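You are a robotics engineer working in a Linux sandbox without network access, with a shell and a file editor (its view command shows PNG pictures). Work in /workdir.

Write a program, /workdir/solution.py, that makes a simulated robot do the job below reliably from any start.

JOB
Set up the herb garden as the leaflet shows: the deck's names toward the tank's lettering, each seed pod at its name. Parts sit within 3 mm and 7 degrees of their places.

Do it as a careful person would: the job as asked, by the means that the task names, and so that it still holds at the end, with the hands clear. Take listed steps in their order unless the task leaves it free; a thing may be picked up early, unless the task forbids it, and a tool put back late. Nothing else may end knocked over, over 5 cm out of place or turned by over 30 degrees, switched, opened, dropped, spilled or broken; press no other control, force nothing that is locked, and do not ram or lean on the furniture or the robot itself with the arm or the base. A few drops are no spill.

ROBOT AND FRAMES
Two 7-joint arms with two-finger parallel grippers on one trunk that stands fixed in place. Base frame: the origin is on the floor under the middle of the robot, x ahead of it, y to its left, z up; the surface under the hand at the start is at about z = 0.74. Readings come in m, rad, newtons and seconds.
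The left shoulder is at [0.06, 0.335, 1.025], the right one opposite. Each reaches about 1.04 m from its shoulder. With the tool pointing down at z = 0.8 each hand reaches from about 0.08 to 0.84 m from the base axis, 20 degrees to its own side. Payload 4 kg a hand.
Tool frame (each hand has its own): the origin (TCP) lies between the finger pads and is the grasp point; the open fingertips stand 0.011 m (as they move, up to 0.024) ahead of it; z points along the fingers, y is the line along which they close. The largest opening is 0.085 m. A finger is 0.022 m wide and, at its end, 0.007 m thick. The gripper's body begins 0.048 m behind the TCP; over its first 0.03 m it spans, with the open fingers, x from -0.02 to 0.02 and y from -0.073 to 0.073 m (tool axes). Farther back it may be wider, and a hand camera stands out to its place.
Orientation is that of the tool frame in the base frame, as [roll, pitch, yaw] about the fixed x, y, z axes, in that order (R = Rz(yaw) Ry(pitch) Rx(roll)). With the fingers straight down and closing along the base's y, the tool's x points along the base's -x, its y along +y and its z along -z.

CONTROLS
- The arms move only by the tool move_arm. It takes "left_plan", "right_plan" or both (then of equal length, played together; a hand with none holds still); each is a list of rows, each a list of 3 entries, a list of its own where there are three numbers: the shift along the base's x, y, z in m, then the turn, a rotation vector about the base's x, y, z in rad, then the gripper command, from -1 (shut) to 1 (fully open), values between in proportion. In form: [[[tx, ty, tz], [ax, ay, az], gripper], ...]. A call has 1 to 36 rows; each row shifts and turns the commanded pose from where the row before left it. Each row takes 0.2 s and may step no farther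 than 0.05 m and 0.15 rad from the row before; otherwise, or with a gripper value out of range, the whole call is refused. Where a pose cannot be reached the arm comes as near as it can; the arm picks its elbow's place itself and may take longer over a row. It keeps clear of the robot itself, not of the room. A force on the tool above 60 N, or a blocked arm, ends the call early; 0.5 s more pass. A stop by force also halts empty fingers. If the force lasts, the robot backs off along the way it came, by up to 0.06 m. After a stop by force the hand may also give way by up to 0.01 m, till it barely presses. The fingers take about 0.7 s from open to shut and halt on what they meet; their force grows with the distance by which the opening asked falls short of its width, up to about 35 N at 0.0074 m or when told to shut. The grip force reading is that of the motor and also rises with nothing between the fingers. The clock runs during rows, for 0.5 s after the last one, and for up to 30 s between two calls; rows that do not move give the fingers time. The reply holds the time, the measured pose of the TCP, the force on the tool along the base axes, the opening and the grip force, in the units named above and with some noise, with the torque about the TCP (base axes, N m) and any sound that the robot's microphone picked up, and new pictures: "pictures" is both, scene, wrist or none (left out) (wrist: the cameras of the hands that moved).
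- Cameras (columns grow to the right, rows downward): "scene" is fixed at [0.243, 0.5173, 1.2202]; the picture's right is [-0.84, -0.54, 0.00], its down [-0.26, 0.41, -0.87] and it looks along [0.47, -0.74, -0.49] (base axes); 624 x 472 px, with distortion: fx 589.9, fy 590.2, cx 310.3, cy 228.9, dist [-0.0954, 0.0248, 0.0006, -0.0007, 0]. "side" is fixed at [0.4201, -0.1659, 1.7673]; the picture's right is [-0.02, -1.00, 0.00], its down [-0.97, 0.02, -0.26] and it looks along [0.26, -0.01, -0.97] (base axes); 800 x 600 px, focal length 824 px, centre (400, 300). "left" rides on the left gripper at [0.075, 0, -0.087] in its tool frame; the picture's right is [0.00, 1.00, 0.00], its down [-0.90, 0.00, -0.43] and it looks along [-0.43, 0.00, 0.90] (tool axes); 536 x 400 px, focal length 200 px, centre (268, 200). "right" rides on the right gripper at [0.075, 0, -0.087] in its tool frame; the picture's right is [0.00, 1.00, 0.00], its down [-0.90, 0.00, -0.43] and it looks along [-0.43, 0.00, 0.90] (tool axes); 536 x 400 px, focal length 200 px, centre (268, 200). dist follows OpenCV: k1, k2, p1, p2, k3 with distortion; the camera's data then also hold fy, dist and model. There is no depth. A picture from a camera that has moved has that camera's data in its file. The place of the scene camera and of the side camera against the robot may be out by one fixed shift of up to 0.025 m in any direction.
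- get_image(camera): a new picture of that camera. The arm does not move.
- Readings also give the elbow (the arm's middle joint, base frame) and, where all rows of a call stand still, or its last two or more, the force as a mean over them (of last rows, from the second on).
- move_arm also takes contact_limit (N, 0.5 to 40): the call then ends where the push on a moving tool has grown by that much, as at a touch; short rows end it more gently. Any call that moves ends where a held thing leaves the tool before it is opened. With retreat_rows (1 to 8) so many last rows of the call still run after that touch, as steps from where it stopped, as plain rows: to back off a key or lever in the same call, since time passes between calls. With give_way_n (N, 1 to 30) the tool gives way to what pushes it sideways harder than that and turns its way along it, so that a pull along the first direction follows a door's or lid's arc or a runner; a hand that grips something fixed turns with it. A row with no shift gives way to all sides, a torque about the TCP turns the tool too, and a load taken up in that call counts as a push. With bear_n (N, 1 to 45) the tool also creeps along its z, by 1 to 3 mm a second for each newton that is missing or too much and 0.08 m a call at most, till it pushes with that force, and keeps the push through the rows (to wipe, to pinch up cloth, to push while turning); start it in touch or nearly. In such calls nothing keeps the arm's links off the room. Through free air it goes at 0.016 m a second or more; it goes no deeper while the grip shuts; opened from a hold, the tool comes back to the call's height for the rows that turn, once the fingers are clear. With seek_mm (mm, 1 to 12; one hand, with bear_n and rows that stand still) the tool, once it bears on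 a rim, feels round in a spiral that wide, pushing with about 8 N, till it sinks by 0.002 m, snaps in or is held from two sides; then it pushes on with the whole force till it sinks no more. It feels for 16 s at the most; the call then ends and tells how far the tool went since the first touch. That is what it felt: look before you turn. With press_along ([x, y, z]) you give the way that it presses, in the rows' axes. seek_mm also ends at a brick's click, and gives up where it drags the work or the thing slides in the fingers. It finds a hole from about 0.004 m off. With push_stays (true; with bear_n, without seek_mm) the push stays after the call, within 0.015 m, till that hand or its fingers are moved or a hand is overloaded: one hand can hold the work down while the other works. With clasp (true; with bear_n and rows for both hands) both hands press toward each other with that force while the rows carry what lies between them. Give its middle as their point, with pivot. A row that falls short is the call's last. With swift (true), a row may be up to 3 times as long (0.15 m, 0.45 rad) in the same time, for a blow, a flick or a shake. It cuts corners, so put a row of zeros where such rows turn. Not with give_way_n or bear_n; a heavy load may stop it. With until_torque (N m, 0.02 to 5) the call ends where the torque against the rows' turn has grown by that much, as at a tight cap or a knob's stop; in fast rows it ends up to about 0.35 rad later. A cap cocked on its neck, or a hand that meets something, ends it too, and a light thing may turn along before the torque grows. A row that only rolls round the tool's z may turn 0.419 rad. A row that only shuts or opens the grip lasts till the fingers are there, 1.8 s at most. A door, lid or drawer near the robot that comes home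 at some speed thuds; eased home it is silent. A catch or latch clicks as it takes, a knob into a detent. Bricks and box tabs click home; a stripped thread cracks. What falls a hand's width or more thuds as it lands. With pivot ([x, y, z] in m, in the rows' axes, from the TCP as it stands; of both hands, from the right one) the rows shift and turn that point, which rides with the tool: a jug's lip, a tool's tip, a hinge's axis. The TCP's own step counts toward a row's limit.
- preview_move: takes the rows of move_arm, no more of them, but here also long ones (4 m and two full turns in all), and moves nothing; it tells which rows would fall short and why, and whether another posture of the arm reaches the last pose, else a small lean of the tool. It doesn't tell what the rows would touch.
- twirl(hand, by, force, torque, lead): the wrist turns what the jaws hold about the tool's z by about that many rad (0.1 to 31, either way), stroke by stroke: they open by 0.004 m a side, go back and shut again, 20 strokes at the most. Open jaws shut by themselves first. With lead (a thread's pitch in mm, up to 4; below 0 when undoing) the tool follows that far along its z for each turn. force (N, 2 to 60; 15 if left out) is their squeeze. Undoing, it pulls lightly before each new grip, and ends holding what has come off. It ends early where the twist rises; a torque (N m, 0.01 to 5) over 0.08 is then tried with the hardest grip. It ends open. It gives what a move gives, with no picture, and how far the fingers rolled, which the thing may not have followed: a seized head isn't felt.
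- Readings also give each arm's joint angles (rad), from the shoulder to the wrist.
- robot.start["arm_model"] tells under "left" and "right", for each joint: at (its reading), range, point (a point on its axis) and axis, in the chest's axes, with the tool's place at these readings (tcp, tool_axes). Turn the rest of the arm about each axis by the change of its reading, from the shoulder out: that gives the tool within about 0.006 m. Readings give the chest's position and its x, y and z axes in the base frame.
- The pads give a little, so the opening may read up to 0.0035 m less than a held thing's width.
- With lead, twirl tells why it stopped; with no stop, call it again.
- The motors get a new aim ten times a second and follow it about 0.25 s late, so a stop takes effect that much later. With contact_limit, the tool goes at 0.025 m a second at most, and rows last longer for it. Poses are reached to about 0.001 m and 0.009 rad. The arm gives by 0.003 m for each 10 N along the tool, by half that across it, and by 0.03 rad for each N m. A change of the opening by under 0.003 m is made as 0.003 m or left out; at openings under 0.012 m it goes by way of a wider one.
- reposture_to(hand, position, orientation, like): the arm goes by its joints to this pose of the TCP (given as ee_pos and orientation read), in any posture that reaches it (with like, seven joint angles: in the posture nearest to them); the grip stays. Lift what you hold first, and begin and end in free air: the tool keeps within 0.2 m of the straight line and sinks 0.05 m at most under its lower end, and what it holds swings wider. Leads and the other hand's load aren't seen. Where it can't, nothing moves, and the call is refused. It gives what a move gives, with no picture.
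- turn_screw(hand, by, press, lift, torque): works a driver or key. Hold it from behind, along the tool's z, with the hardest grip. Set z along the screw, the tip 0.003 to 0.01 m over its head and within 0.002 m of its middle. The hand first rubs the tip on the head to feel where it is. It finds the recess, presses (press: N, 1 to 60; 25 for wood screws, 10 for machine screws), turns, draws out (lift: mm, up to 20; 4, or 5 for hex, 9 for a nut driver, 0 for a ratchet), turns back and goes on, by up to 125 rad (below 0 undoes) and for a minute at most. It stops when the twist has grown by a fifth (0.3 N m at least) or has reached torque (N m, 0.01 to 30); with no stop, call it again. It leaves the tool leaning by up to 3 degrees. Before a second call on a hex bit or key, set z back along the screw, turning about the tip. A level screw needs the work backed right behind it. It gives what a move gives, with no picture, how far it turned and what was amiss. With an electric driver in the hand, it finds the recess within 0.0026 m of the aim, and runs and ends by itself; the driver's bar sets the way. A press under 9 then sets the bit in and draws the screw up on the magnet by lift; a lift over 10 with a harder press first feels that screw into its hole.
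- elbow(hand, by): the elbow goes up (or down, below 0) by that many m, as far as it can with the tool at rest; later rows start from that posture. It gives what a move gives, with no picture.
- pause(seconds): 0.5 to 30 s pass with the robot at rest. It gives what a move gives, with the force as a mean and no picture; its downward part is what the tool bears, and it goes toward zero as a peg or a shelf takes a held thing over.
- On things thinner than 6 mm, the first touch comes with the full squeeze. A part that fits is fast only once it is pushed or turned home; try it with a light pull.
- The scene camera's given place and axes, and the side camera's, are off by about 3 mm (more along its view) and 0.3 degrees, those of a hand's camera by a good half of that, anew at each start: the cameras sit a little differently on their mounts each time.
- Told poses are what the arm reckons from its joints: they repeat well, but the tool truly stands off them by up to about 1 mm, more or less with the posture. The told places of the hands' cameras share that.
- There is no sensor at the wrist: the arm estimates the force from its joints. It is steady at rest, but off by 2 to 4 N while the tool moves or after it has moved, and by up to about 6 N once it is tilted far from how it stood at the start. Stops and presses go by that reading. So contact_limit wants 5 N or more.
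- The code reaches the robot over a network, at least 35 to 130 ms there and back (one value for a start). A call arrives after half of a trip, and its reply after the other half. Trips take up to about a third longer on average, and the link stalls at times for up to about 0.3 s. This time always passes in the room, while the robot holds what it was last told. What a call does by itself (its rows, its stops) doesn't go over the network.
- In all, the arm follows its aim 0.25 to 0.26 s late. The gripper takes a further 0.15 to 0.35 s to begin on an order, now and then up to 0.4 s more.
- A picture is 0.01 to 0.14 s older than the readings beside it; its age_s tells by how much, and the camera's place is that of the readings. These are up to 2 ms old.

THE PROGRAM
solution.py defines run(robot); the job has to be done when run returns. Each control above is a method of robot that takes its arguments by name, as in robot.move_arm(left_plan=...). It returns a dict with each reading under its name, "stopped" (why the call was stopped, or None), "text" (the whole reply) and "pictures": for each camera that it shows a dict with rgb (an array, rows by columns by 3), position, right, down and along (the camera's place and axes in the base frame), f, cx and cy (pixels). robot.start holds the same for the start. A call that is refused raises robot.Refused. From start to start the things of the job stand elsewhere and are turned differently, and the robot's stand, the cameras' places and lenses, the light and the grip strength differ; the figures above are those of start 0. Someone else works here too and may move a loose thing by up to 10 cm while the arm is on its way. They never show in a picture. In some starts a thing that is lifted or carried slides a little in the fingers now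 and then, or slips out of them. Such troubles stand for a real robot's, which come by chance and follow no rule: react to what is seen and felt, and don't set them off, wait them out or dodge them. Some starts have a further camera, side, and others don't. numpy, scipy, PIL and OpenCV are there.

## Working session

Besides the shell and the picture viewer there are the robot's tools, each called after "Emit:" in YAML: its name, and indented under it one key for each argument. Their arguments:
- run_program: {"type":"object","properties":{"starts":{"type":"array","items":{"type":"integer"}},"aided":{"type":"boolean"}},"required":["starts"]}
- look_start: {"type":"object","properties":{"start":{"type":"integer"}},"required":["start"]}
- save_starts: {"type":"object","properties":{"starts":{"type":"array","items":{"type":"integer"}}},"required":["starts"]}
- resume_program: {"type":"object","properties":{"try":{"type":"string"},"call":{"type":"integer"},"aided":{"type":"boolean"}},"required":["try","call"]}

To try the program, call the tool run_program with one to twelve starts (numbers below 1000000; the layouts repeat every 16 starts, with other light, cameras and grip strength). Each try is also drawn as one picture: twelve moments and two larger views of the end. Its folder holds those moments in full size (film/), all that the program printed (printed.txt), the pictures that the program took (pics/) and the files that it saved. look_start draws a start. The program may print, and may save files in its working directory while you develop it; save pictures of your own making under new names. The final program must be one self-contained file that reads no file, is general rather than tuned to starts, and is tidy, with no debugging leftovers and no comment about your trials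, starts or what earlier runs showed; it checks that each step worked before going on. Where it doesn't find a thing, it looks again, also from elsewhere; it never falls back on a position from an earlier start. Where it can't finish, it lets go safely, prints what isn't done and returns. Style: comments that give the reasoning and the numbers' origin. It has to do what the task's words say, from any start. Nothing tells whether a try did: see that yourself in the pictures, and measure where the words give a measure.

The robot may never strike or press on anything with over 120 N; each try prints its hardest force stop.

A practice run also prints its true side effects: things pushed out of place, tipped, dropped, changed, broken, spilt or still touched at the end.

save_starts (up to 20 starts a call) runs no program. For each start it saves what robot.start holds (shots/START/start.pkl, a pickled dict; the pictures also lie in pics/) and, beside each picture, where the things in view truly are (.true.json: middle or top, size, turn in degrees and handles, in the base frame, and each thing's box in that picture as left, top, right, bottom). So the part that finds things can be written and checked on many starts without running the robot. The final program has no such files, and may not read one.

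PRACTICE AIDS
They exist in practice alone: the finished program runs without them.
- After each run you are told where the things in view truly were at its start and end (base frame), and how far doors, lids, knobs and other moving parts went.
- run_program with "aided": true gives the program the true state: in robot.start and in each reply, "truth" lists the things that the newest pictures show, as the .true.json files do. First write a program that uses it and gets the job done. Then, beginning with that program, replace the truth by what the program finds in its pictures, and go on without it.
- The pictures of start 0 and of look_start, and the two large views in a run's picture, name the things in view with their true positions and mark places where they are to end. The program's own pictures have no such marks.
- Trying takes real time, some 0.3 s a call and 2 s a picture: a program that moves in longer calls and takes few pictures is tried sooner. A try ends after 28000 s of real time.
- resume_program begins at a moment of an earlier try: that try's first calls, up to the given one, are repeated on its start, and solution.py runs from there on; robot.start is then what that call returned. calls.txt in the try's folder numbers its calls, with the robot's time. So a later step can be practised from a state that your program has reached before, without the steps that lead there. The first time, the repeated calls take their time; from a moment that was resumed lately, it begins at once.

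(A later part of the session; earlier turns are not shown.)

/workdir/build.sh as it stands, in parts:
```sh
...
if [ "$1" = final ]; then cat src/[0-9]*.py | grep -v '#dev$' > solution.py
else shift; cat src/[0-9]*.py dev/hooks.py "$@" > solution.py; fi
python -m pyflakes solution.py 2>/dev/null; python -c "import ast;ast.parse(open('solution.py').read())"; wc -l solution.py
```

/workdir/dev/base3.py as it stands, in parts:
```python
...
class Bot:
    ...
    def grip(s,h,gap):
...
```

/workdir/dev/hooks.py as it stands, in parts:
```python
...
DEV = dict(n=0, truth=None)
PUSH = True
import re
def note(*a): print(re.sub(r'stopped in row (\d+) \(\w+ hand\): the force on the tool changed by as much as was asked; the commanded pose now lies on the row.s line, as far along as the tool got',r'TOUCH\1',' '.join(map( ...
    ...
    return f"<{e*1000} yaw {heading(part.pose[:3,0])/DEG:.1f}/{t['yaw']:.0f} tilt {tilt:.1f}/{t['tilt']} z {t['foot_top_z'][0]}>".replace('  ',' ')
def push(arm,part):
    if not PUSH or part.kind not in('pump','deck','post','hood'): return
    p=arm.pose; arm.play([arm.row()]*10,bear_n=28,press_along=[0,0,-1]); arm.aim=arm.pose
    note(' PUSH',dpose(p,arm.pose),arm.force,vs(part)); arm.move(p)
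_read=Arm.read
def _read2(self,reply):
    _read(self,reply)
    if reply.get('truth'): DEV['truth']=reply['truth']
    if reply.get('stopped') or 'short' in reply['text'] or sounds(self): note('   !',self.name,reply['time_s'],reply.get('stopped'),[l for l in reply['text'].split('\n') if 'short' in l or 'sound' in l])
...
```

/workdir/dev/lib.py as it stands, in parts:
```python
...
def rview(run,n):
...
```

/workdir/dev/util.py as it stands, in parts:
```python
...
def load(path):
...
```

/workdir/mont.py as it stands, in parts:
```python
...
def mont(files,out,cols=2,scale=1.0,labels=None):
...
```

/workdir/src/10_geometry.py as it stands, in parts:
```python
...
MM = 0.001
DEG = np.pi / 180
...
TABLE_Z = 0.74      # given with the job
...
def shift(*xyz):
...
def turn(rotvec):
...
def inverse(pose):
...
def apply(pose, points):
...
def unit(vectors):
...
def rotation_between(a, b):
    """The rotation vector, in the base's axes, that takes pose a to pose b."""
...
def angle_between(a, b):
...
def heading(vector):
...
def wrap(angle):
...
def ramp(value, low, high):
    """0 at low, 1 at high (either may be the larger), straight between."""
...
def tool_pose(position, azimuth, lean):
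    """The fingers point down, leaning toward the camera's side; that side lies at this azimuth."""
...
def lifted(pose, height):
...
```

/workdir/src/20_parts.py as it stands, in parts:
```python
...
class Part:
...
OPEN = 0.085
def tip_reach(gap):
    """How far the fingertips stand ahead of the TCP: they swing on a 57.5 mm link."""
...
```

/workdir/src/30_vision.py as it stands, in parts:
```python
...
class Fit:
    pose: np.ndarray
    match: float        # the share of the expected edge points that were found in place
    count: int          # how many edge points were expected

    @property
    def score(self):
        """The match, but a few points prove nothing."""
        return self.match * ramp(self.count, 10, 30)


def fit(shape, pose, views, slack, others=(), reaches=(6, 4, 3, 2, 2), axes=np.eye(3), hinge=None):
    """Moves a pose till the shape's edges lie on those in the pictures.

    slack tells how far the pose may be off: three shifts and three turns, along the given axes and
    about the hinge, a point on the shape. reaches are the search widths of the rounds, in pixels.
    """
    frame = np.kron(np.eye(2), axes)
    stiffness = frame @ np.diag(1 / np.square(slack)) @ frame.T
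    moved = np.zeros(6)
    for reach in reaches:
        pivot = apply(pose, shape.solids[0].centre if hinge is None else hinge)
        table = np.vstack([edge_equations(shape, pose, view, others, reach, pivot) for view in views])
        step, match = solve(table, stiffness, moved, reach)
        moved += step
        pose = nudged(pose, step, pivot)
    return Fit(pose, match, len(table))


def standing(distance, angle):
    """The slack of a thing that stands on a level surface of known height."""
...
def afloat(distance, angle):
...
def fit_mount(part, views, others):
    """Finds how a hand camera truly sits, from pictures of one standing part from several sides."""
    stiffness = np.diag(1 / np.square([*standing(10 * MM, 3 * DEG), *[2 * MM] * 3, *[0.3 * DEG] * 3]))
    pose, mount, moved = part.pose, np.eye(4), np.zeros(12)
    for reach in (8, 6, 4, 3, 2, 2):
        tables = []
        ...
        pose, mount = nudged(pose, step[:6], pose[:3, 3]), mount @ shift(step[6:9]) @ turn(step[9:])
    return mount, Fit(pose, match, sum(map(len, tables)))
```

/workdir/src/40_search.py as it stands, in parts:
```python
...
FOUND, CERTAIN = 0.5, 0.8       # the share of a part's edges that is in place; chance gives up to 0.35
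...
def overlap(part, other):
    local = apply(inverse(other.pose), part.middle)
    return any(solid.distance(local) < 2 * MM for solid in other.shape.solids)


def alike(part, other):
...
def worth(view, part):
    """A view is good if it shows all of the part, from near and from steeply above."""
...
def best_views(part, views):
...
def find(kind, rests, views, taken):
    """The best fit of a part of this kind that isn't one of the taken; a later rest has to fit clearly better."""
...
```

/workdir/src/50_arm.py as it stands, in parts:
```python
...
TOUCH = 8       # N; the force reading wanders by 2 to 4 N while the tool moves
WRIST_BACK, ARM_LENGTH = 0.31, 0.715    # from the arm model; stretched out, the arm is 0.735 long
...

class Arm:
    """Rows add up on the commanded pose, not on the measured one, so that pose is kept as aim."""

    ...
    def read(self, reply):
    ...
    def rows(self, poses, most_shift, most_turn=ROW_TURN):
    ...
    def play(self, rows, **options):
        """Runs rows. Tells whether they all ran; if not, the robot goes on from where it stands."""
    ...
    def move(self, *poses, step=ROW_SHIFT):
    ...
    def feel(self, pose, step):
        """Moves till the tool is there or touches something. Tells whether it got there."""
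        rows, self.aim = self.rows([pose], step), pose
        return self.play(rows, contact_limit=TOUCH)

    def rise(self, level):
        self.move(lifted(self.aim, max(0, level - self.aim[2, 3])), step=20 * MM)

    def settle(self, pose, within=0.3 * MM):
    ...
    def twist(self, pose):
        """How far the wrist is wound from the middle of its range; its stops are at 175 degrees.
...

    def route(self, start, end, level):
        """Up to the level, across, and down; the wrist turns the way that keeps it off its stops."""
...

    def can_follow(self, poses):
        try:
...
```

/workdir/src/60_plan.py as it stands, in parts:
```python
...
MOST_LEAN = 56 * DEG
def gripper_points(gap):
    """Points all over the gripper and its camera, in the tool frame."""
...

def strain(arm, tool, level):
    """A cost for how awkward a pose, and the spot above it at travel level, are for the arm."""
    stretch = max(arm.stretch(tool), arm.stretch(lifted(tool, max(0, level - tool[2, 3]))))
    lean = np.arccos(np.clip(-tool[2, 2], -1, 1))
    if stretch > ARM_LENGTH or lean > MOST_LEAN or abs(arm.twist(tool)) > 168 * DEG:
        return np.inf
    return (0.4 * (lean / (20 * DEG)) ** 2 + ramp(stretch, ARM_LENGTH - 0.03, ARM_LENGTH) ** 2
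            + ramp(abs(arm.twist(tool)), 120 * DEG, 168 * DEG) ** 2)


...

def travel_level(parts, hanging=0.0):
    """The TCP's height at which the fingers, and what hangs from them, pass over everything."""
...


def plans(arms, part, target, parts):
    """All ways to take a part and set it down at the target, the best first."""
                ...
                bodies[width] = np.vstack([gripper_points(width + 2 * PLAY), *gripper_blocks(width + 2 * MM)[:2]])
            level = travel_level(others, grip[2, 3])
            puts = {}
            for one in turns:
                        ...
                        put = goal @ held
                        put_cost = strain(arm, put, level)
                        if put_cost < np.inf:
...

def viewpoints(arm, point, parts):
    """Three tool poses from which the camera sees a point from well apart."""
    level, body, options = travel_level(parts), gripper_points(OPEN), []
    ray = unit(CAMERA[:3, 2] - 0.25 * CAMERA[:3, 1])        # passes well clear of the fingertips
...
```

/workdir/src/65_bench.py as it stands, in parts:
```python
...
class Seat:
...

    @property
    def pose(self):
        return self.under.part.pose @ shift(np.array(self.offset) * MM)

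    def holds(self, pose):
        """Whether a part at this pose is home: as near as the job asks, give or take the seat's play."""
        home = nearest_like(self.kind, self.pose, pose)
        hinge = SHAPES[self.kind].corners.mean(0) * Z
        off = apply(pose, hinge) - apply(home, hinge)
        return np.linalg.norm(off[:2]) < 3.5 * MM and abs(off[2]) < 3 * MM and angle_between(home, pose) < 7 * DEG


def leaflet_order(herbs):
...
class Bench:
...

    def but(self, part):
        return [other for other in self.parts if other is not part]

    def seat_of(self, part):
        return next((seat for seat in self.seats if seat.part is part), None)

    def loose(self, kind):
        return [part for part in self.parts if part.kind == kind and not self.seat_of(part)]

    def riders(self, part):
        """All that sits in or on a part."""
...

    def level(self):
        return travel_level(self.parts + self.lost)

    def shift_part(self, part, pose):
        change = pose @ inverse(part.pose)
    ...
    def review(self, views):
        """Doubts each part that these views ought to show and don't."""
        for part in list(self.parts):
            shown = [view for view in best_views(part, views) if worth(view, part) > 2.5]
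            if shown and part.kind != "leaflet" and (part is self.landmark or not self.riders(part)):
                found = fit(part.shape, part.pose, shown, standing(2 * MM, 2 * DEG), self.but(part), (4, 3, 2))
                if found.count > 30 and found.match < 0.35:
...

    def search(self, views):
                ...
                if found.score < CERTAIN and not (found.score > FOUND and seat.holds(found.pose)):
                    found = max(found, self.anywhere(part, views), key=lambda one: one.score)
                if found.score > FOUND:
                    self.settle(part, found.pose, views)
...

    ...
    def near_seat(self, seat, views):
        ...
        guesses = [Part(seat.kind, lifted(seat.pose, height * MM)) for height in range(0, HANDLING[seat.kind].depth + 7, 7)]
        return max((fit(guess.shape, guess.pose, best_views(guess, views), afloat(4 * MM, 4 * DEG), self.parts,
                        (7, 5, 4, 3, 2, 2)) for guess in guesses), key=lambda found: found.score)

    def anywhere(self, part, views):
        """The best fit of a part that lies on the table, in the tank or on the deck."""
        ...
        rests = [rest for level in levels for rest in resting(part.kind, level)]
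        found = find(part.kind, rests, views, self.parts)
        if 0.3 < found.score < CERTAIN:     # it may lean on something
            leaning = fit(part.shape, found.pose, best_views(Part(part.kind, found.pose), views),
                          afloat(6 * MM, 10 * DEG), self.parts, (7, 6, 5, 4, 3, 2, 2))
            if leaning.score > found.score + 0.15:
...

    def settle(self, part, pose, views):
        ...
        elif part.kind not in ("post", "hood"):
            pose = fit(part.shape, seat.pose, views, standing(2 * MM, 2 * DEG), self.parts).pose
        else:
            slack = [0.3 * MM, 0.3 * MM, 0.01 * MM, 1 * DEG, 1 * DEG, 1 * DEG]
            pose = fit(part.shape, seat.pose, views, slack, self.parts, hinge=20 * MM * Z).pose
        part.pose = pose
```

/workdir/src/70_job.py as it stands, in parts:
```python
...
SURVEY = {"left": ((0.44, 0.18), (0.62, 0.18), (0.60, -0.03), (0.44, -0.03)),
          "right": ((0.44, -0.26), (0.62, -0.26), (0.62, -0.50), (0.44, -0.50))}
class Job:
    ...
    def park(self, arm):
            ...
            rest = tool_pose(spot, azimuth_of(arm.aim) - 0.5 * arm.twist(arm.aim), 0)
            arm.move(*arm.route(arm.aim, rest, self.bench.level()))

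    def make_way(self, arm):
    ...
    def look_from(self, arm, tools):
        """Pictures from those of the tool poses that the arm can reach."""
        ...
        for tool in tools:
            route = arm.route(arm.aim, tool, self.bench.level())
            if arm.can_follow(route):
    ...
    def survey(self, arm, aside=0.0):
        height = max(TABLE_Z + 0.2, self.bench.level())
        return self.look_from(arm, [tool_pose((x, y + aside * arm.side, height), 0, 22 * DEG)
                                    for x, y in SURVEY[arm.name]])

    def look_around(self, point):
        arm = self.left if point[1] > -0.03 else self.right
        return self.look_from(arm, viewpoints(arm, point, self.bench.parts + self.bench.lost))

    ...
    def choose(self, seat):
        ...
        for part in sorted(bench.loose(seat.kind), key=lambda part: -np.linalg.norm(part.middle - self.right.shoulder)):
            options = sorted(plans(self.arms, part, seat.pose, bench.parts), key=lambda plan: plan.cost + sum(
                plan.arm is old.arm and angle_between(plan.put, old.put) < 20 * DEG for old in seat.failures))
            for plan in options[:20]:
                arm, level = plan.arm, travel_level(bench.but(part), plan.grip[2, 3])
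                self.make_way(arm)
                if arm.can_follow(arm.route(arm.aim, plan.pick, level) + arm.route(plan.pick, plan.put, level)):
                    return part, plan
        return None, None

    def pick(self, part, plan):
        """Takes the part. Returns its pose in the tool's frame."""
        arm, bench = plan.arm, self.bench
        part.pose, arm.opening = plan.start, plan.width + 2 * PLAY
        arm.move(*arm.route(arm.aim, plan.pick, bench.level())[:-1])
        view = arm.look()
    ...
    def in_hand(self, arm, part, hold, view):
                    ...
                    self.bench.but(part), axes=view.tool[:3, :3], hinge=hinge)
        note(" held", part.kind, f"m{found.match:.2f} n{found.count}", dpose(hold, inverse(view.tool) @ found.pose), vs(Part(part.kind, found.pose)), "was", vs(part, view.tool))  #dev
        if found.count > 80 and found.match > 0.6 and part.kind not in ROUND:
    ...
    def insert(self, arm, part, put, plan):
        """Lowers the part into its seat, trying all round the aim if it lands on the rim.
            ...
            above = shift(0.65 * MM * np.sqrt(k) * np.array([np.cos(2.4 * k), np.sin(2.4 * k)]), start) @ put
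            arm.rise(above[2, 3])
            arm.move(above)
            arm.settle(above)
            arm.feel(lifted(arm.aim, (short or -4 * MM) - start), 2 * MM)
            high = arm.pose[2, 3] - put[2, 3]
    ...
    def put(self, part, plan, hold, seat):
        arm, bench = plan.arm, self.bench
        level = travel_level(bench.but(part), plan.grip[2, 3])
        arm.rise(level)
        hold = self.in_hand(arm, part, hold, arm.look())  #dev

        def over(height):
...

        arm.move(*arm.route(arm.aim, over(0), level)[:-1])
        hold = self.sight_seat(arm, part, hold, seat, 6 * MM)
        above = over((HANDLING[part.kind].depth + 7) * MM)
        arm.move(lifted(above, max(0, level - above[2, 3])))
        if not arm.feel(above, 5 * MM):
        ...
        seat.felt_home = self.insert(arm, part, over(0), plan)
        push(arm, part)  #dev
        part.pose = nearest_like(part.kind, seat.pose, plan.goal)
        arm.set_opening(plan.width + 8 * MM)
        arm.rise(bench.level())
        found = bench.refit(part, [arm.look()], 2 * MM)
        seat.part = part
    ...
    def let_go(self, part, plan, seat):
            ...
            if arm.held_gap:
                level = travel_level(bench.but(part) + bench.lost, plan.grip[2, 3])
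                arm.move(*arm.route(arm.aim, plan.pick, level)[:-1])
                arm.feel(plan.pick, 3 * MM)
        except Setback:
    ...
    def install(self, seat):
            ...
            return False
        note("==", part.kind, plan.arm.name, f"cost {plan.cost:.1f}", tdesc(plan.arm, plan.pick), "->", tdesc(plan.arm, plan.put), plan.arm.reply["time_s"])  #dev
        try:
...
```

```bash
cd /workdir && cat > /tmp/a1.py <<'E'
import sys; sys.path.insert(0,'/workdir/dev')
from lib import *
os.chdir('/workdir')
ims=[]
for run,n in (('012_start7',109),('012_start7',114),('012_start8',106),('012_start8',111)):
    v=rview(run,n); p=[Part(*q) for q in v.d['parts']+v.d['lost'] if q[0]=='post'][0]
    ims.append(cv2.resize(v.rgb[:,:,::-1].astype(np.uint8)[40:340,68:468],None,fx=1.6,fy=1.6,interpolation=cv2.INTER_CUBIC))
mont(ims,'v/m.png',2,1.0,['']*4)
for s in range(16):
    for f in sorted(glob.glob(f'shots/{s}/pics/*true.json'))[:9]:
        T=json.load(open(f)); T=T if isinstance(T,list) else T.get('things',T)
        P=[t for t in T if 'post' in t['name']]
        if P: print(s,{k:P[0][k] for k in P[0] if k not in('box','name')}); break
E
python /tmp/a1.py
```

```text
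0 {'centre': [0.594, 0.099, 0.747], 'size': [0.022, 0.014, 0.16], 'yaw': 9.0, 'tilt': 90, 'foot_top_z': [0.74, 0.754]}
1 {'centre': [0.582, 0.087, 0.747], 'size': [0.022, 0.014, 0.16], 'yaw': 12.0, 'tilt': 90, 'foot_top_z': [0.74, 0.754]}
2 {'centre': [0.61, 0.111, 0.747], 'size': [0.022, 0.014, 0.16], 'yaw': 4.0, 'tilt': 90, 'foot_top_z': [0.74, 0.754]}
3 {'centre': [0.594, 0.127, 0.747], 'size': [0.022, 0.014, 0.16], 'yaw': -11.0, 'tilt': 90, 'foot_top_z': [0.74, 0.754]}
4 {'centre': [0.575, 0.11, 0.747], 'size': [0.022, 0.014, 0.16], 'yaw': 8.0, 'tilt': 90, 'foot_top_z': [0.74, 0.754]}
5 {'centre': [0.53, 0.088, 0.747], 'size': [0.022, 0.014, 0.16], 'yaw': 7.0, 'tilt': 90, 'foot_top_z': [0.74, 0.754]}
6 {'centre': [0.562, 0.144, 0.747], 'size': [0.022, 0.014, 0.16], 'yaw': 9.0, 'tilt': 90, 'foot_top_z': [0.74, 0.754]}
7 {'centre': [0.578, 0.137, 0.747], 'size': [0.022, 0.014, 0.16], 'yaw': -10.0, 'tilt': 90, 'foot_top_z': [0.74, 0.754]}
8 {'centre': [0.52, 0.087, 0.747], 'size': [0.022, 0.014, 0.16], 'yaw': 9.0, 'tilt': 90, 'foot_top_z': [0.74, 0.754]}
9 {'centre': [0.599, 0.142, 0.747], 'size': [0.022, 0.014, 0.16], 'yaw': 1.0, 'tilt': 90, 'foot_top_z': [0.74, 0.754]}
10 {'centre': [0.56, 0.139, 0.747], 'size': [0.022, 0.014, 0.16], 'yaw': -2.0, 'tilt': 90, 'foot_top_z': [0.74, 0.754]}
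11 {'centre': [0.559, 0.099, 0.747], 'size': [0.022, 0.014, 0.16], 'yaw': 6.0, 'tilt': 90, 'foot_top_z': [0.74, 0.754]}
12 {'centre': [0.603, 0.148, 0.747], 'size': [0.022, 0.014, 0.16], 'yaw': -9.0, 'tilt': 90, 'foot_top_z': [0.74, 0.754]}
13 {'centre': [0.58, 0.149, 0.747], 'size': [0.022, 0.014, 0.16], 'yaw': 13.0, 'tilt': 90, 'foot_top_z': [0.74, 0.754]}
14 {'centre': [0.528, 0.147, 0.747], 'size': [0.022, 0.014, 0.16], 'yaw': 15.0, 'tilt': 90, 'foot_top_z': [0.74, 0.754]}
15 {'centre': [0.592, 0.104, 0.747], 'size': [0.022, 0.014, 0.16], 'yaw': 2.0, 'tilt': 90, 'foot_top_z': [0.74, 0.754]}
```

View /workdir/v/m.png

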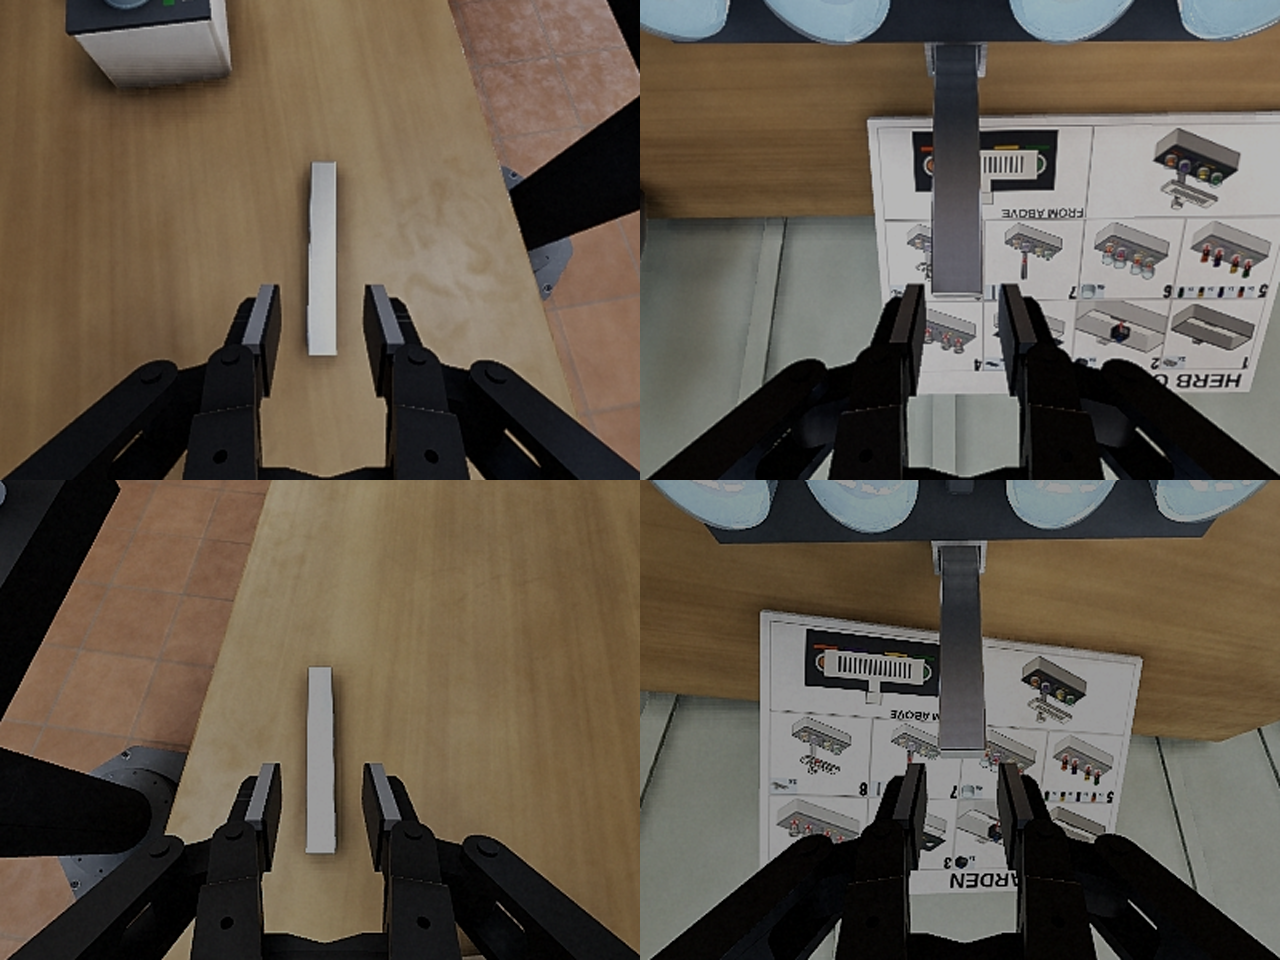

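```bash
cd /workdir && python - <<'E'
import re
def sub(f,a,b,n=1):
    s=open(f).read(); assert s.count(a)>=1,(f,a); assert n!=1 or s.count(a)==1,(f,a,s.count(a)); open(f,'w').write(s.replace(a,b))
A='src/50_arm.py'
sub(A,'''class Arm:
    """Rows add up''','''def travel_level(parts, point, hanging=0.0):
    """The TCP's height at which the fingers, and what hangs from them, pass over all round a point.

    No loose part is over 60 mm high. Hand and load reach out 0.2 m, and waypoints lie 0.15 m apart.
    """
    tops = [part.top for part in parts if part.kind != "leaflet"        # that stands behind all the rest
            and np.linalg.norm((part.middle - point)[:2]) < 0.35]
    return max([TABLE_Z + 60 * MM] + tops) + max(hanging, tip_reach(0)) + 25 * MM


def raised(tool, parts, hanging=0.0):
    return lifted(tool, max(0, travel_level(parts, tool[:3, 3], hanging) - tool[2, 3]))


class Arm:
    """Rows add up''')
sub(A,'''        """Moves till the tool is there or touches something. Tells whether it got there."""
        rows, self.aim = self.rows([pose], step), pose
        return self.play(rows, contact_limit=TOUCH)

    def rise(self, level):
        self.move(lifted(self.aim, max(0, level - self.aim[2, 3])), step=20 * MM)
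''','''        """Moves down till the tool is there or touches something. Tells whether it got there.

        The joints' friction can pass for a touch, but only a true one comes again at the same height.
        """
        touched = np.inf
        while True:
            rows, self.aim = self.rows([pose], step), pose
            if self.play(rows, contact_limit=TOUCH) or self.pose[2, 3] < pose[2, 3] + 4 * MM:
                return True
            if self.pose[2, 3] > touched - 1.5 * MM:
                return False
            touched = self.pose[2, 3]
            self.move(lifted(self.aim, 5 * MM))

    def rise(self, parts, hanging=0.0):
        self.move(raised(self.aim, parts, hanging), step=20 * MM)
''')
s=open(A).read(); i=s.index('    def route('); j=s.index('    def can_follow')
s=s[:i]+'''    def within_reach(self, pose):
        """The pose, drawn level toward the shoulder as far as the arm's length asks."""
        out = apply(pose, -WRIST_BACK * Z) - self.shoulder
        excess = np.linalg.norm(out[:2]) - np.sqrt(ARM_LENGTH ** 2 - out[2] ** 2)
        return shift(-max(0, excess) * unit(out[:2]), 0) @ pose

    def route(self, start, end, parts, hanging=0.0):
        """Up, across and down, as waypoints; the wrist turns the way that keeps it off its stops."""
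        first, last = (raised(pose, parts, hanging) for pose in (start, end))
        here, there = first[:3, 3], last[:3, 3]
        swing = (self.twist(end) - self.twist(start)
                 + wrap(heading(there - self.shoulder) - heading(here - self.shoulder)))
        tilt = rotation_between(start, turn(-swing * Z) @ end)
        count = int(max(abs(swing) / (35 * DEG), np.linalg.norm(there - here) / 0.15)) + 1
        across = [shift(here + share * (there - here)) @ turn(share * swing * Z) @ turn(share * tilt)
                  @ shift(-here) @ first for share in np.arange(1, count) / count]
        return [first, *(self.within_reach(raised(pose, parts, hanging)) for pose in across), last, end]

'''+s[j:]
open(A,'w').write(s)

P='src/60_plan.py'
sub(P,'''def strain(arm, tool, level):
    """A cost for how awkward a pose, and the spot above it at travel level, are for the arm."""
    stretch = max(arm.stretch(tool), arm.stretch(lifted(tool, max(0, level - tool[2, 3]))))
    lean = np.arccos(np.clip(-tool[2, 2], -1, 1))
    if stretch > ARM_LENGTH or lean > MOST_LEAN or abs(arm.twist(tool)) > 168 * DEG:
        return np.inf
    return (0.4 * (lean / (20 * DEG)) ** 2 + ramp(stretch, ARM_LENGTH - 0.03, ARM_LENGTH) ** 2
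            + ramp(abs(arm.twist(tool)), 120 * DEG, 168 * DEG) ** 2)
''','''def strain(arm, tool, level):
    """A cost for how awkward a pose, and the spot above it at travel level, are for the arm."""
    stretch = max(arm.stretch(tool), arm.stretch(lifted(tool, max(0, level - tool[2, 3]))))
    lean = np.arccos(np.clip(-tool[2, 2], -1, 1))
    if stretch > ARM_LENGTH or lean > MOST_LEAN or abs(arm.twist(tool)) > 168 * DEG:
        return np.inf
    return (0.4 * (lean / (20 * DEG)) ** 2 + ramp(stretch, ARM_LENGTH - 0.03, ARM_LENGTH) ** 2
            + 2 * ramp(abs(arm.twist(tool)), 120 * DEG, 168 * DEG) ** 2)
''')
s=open(P).read(); i=s.index('def travel_level'); j=s.index('def plans'); s=s[:i]+s[j:]; open(P,'w').write(s)
sub(P,'''            level = travel_level(others, grip[2, 3])
''','''            level, put_level = (travel_level(others, spot, grip[2, 3]) for spot in (part.middle, target[:3, 3]))
''')
sub(P,"put_cost = strain(arm, put, level)","put_cost = strain(arm, put, put_level)")
sub(P,"level, body, options = travel_level(parts), gripper_points(OPEN), []","level, body, options = travel_level(parts, point), gripper_points(OPEN), []")
sub(P,'''    @property
    def put(self):
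        return self.goal @ self.grip
''','''    @property
    def put(self):
        return self.goal @ self.grip

    @property
    def hanging(self):
        return self.grip[2, 3]

    def is_like(self, other):
        return self.arm is other.arm and max(angle_between(self.pick, other.pick),
                                             angle_between(self.put, other.put)) < 20 * DEG
''')

B='src/65_bench.py'
sub(B,'''    def but(self, part):
        return [other for other in self.parts if other is not part]
''','''    def but(self, part):
        """The other parts, as far as their places are known."""
        return [other for other in self.parts + list(filter(self.seat_of, self.lost)) if other is not part]

    @property
    def obstacles(self):
        return self.parts + self.lost
''')
sub(B,'''    def level(self):
        return travel_level(self.parts + self.lost)

''','')
sub(B,'''        """Doubts each part that these views ought to show and don't."""
        for part in list(self.parts):
            shown = [view for view in best_views(part, views) if worth(view, part) > 2.5]
            if shown and part.kind != "leaflet" and (part is self.landmark or not self.riders(part)):
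''','''        """Doubts each part that someone may have moved, if these views ought to show it and don't."""
        for part in list(self.parts):
            shown = [view for view in best_views(part, views) if worth(view, part) > 2.5]
            if shown and part.kind != "leaflet" and (part is self.landmark or not self.seat_of(part)):
''')
sub(B,'''                    found = max(found, self.anywhere(part, views), key=lambda one: one.score)
''','''                    elsewhere = self.anywhere(part, views)
                    if elsewhere.score > max(found.score, CERTAIN if seat and seat.felt_home else 0):
                        found = elsewhere
''')
sub(B,'''afloat(4 * MM, 4 * DEG), self.parts,
''','''afloat(4 * MM, 4 * DEG), self.but(seat.part),
''')
sub(B,"found = find(part.kind, rests, views, self.parts)","found = find(part.kind, rests, views, self.but(part))")
sub(B,"afloat(6 * MM, 10 * DEG), self.parts, (7, 6","afloat(6 * MM, 10 * DEG), self.but(part), (7, 6")
sub(B,"standing(2 * MM, 2 * DEG), self.parts).pose","standing(2 * MM, 2 * DEG), self.but(part)).pose")
sub(B,"slack, self.parts, hinge","slack, self.but(part), hinge")

V='src/30_vision.py'
sub(V,"    count: int          # how many edge points were expected","    count: float        # how many edge points were expected in a view")
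sub(V,'''        """The match, but a few points prove nothing."""
        return self.match * ramp(self.count, 10, 30)''','''        """The match, but a few points prove nothing."""
        return self.match * ramp(self.count, 8, 24)''')
sub(V,"    return Fit(pose, match, len(table))","    return Fit(pose, match, len(table) / len(views))")
sub(V,"Fit(pose, match, sum(map(len, tables)))","Fit(pose, match, np.mean([len(table) for table in tables]))")
S='src/40_search.py'
sub(S,'''    local = apply(inverse(other.pose), part.middle)
    return any''','''    local = apply(inverse(other.pose), part.middle)
    if other.kind == "leaflet":     # the parts printed on it mustn't pass for real ones
        return local[1] > -40 * MM and abs(local[0]) < 0.25
    return any''')

J='src/70_job.py'
sub(J,"arm.route(arm.aim, rest, self.bench.level())","arm.route(arm.aim, rest, self.bench.obstacles)")
sub(J,"arm.route(arm.aim, tool, self.bench.level())","arm.route(arm.aim, tool, self.bench.obstacles)")
sub(J,'''        height = max(TABLE_Z + 0.2, self.bench.level())
        return self.look_from(arm, [tool_pose((x, y + aside * arm.side, height), 0, 22 * DEG)
                                    for x, y in SURVEY[arm.name]])''','''        tools = [tool_pose((x, y + aside * arm.side, TABLE_Z + 0.2), 0, 22 * DEG) for x, y in SURVEY[arm.name]]
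        return self.look_from(arm, [raised(tool, self.bench.obstacles) for tool in tools])''')
sub(J,"viewpoints(arm, point, self.bench.parts + self.bench.lost)","viewpoints(arm, point, self.bench.obstacles)")
sub(J,'''            options = sorted(plans(self.arms, part, seat.pose, bench.parts), key=lambda plan: plan.cost + sum(
                plan.arm is old.arm and angle_between(plan.put, old.put) < 20 * DEG for old in seat.failures))
            for plan in options[:20]:
                arm, level = plan.arm, travel_level(bench.but(part), plan.grip[2, 3])
                self.make_way(arm)
                if arm.can_follow(arm.route(arm.aim, plan.pick, level) + arm.route(plan.pick, plan.put, level)):
                    return part, plan
''','''            options = sorted(plans(self.arms, part, seat.pose, bench.parts),
                             key=lambda plan: plan.cost + sum(map(plan.is_like, seat.failures)))
            note(" options", len(options))  #dev
            for _ in range(20):
                if not options:
                    break
                plan, arm = options[0], options[0].arm
                self.make_way(arm)
                if arm.can_follow(arm.route(arm.aim, plan.pick, bench.parts)
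                                  + arm.route(plan.pick, plan.put, bench.but(part), plan.hanging)):
                    return part, plan
                options = [other for other in options if not other.is_like(plan)]
''')
sub(J,"arm.move(*arm.route(arm.aim, plan.pick, bench.level())[:-1])","arm.move(*arm.route(arm.aim, plan.pick, bench.parts)[:-1])")
sub(J,'''            arm.rise(above[2, 3])
            arm.move(above)
''','''            arm.move(lifted(arm.aim, max(0, above[2, 3] - arm.aim[2, 3])), above, step=20 * MM)
''')
sub(J,"(short or -4 * MM)","(short or -3 * MM)")
sub(J,'''        level = travel_level(bench.but(part), plan.grip[2, 3])
        arm.rise(level)
''','''        others = bench.but(part)
        arm.rise(others, plan.hanging)
''')
sub(J,"arm.move(*arm.route(arm.aim, over(0), level)[:-1])","arm.move(*arm.route(arm.aim, over(0), others, plan.hanging)[:-1])")
sub(J,"arm.move(lifted(above, max(0, level - above[2, 3])))","arm.move(raised(above, others, plan.hanging))")
sub(J,'''        push(arm, part)  #dev
''','')
sub(J,'''        arm.rise(bench.level())
        found''','''        arm.rise(bench.parts)
        found''')
sub(J,'''                level = travel_level(bench.but(part) + bench.lost, plan.grip[2, 3])
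                arm.move(*arm.route(arm.aim, plan.pick, level)[:-1])
''','''                arm.move(*arm.route(arm.aim, plan.pick, bench.but(part) + bench.lost, plan.hanging)[:-1])
''')
sub(J,"        arm.rise(bench.level())\n","        arm.rise(bench.obstacles)\n")
sub(J,'''plan.arm.reply["time_s"])''','''DEV["time"], np.array(plan.arm.reply[plan.arm.name + "_joint angles"]))''')
H='dev/hooks.py'
s=open(H).read(); i=s.index('def push'); j=s.index('_read=Arm'); s=s[:i]+s[j:]; s=s.replace("PUSH = True\n","")
s=s.replace("    if reply.get('truth'): DEV","    DEV['time']=reply['time_s']\n    if reply.get('truth'): DEV")
open(H,'w').write(s)
E
sed -i 's/n{found.count}/n{found.count:.0f}/g' src/*.py; grep -n 'level()' src/*.py; ./build.sh dev
```

```text
1491 solution.py
```

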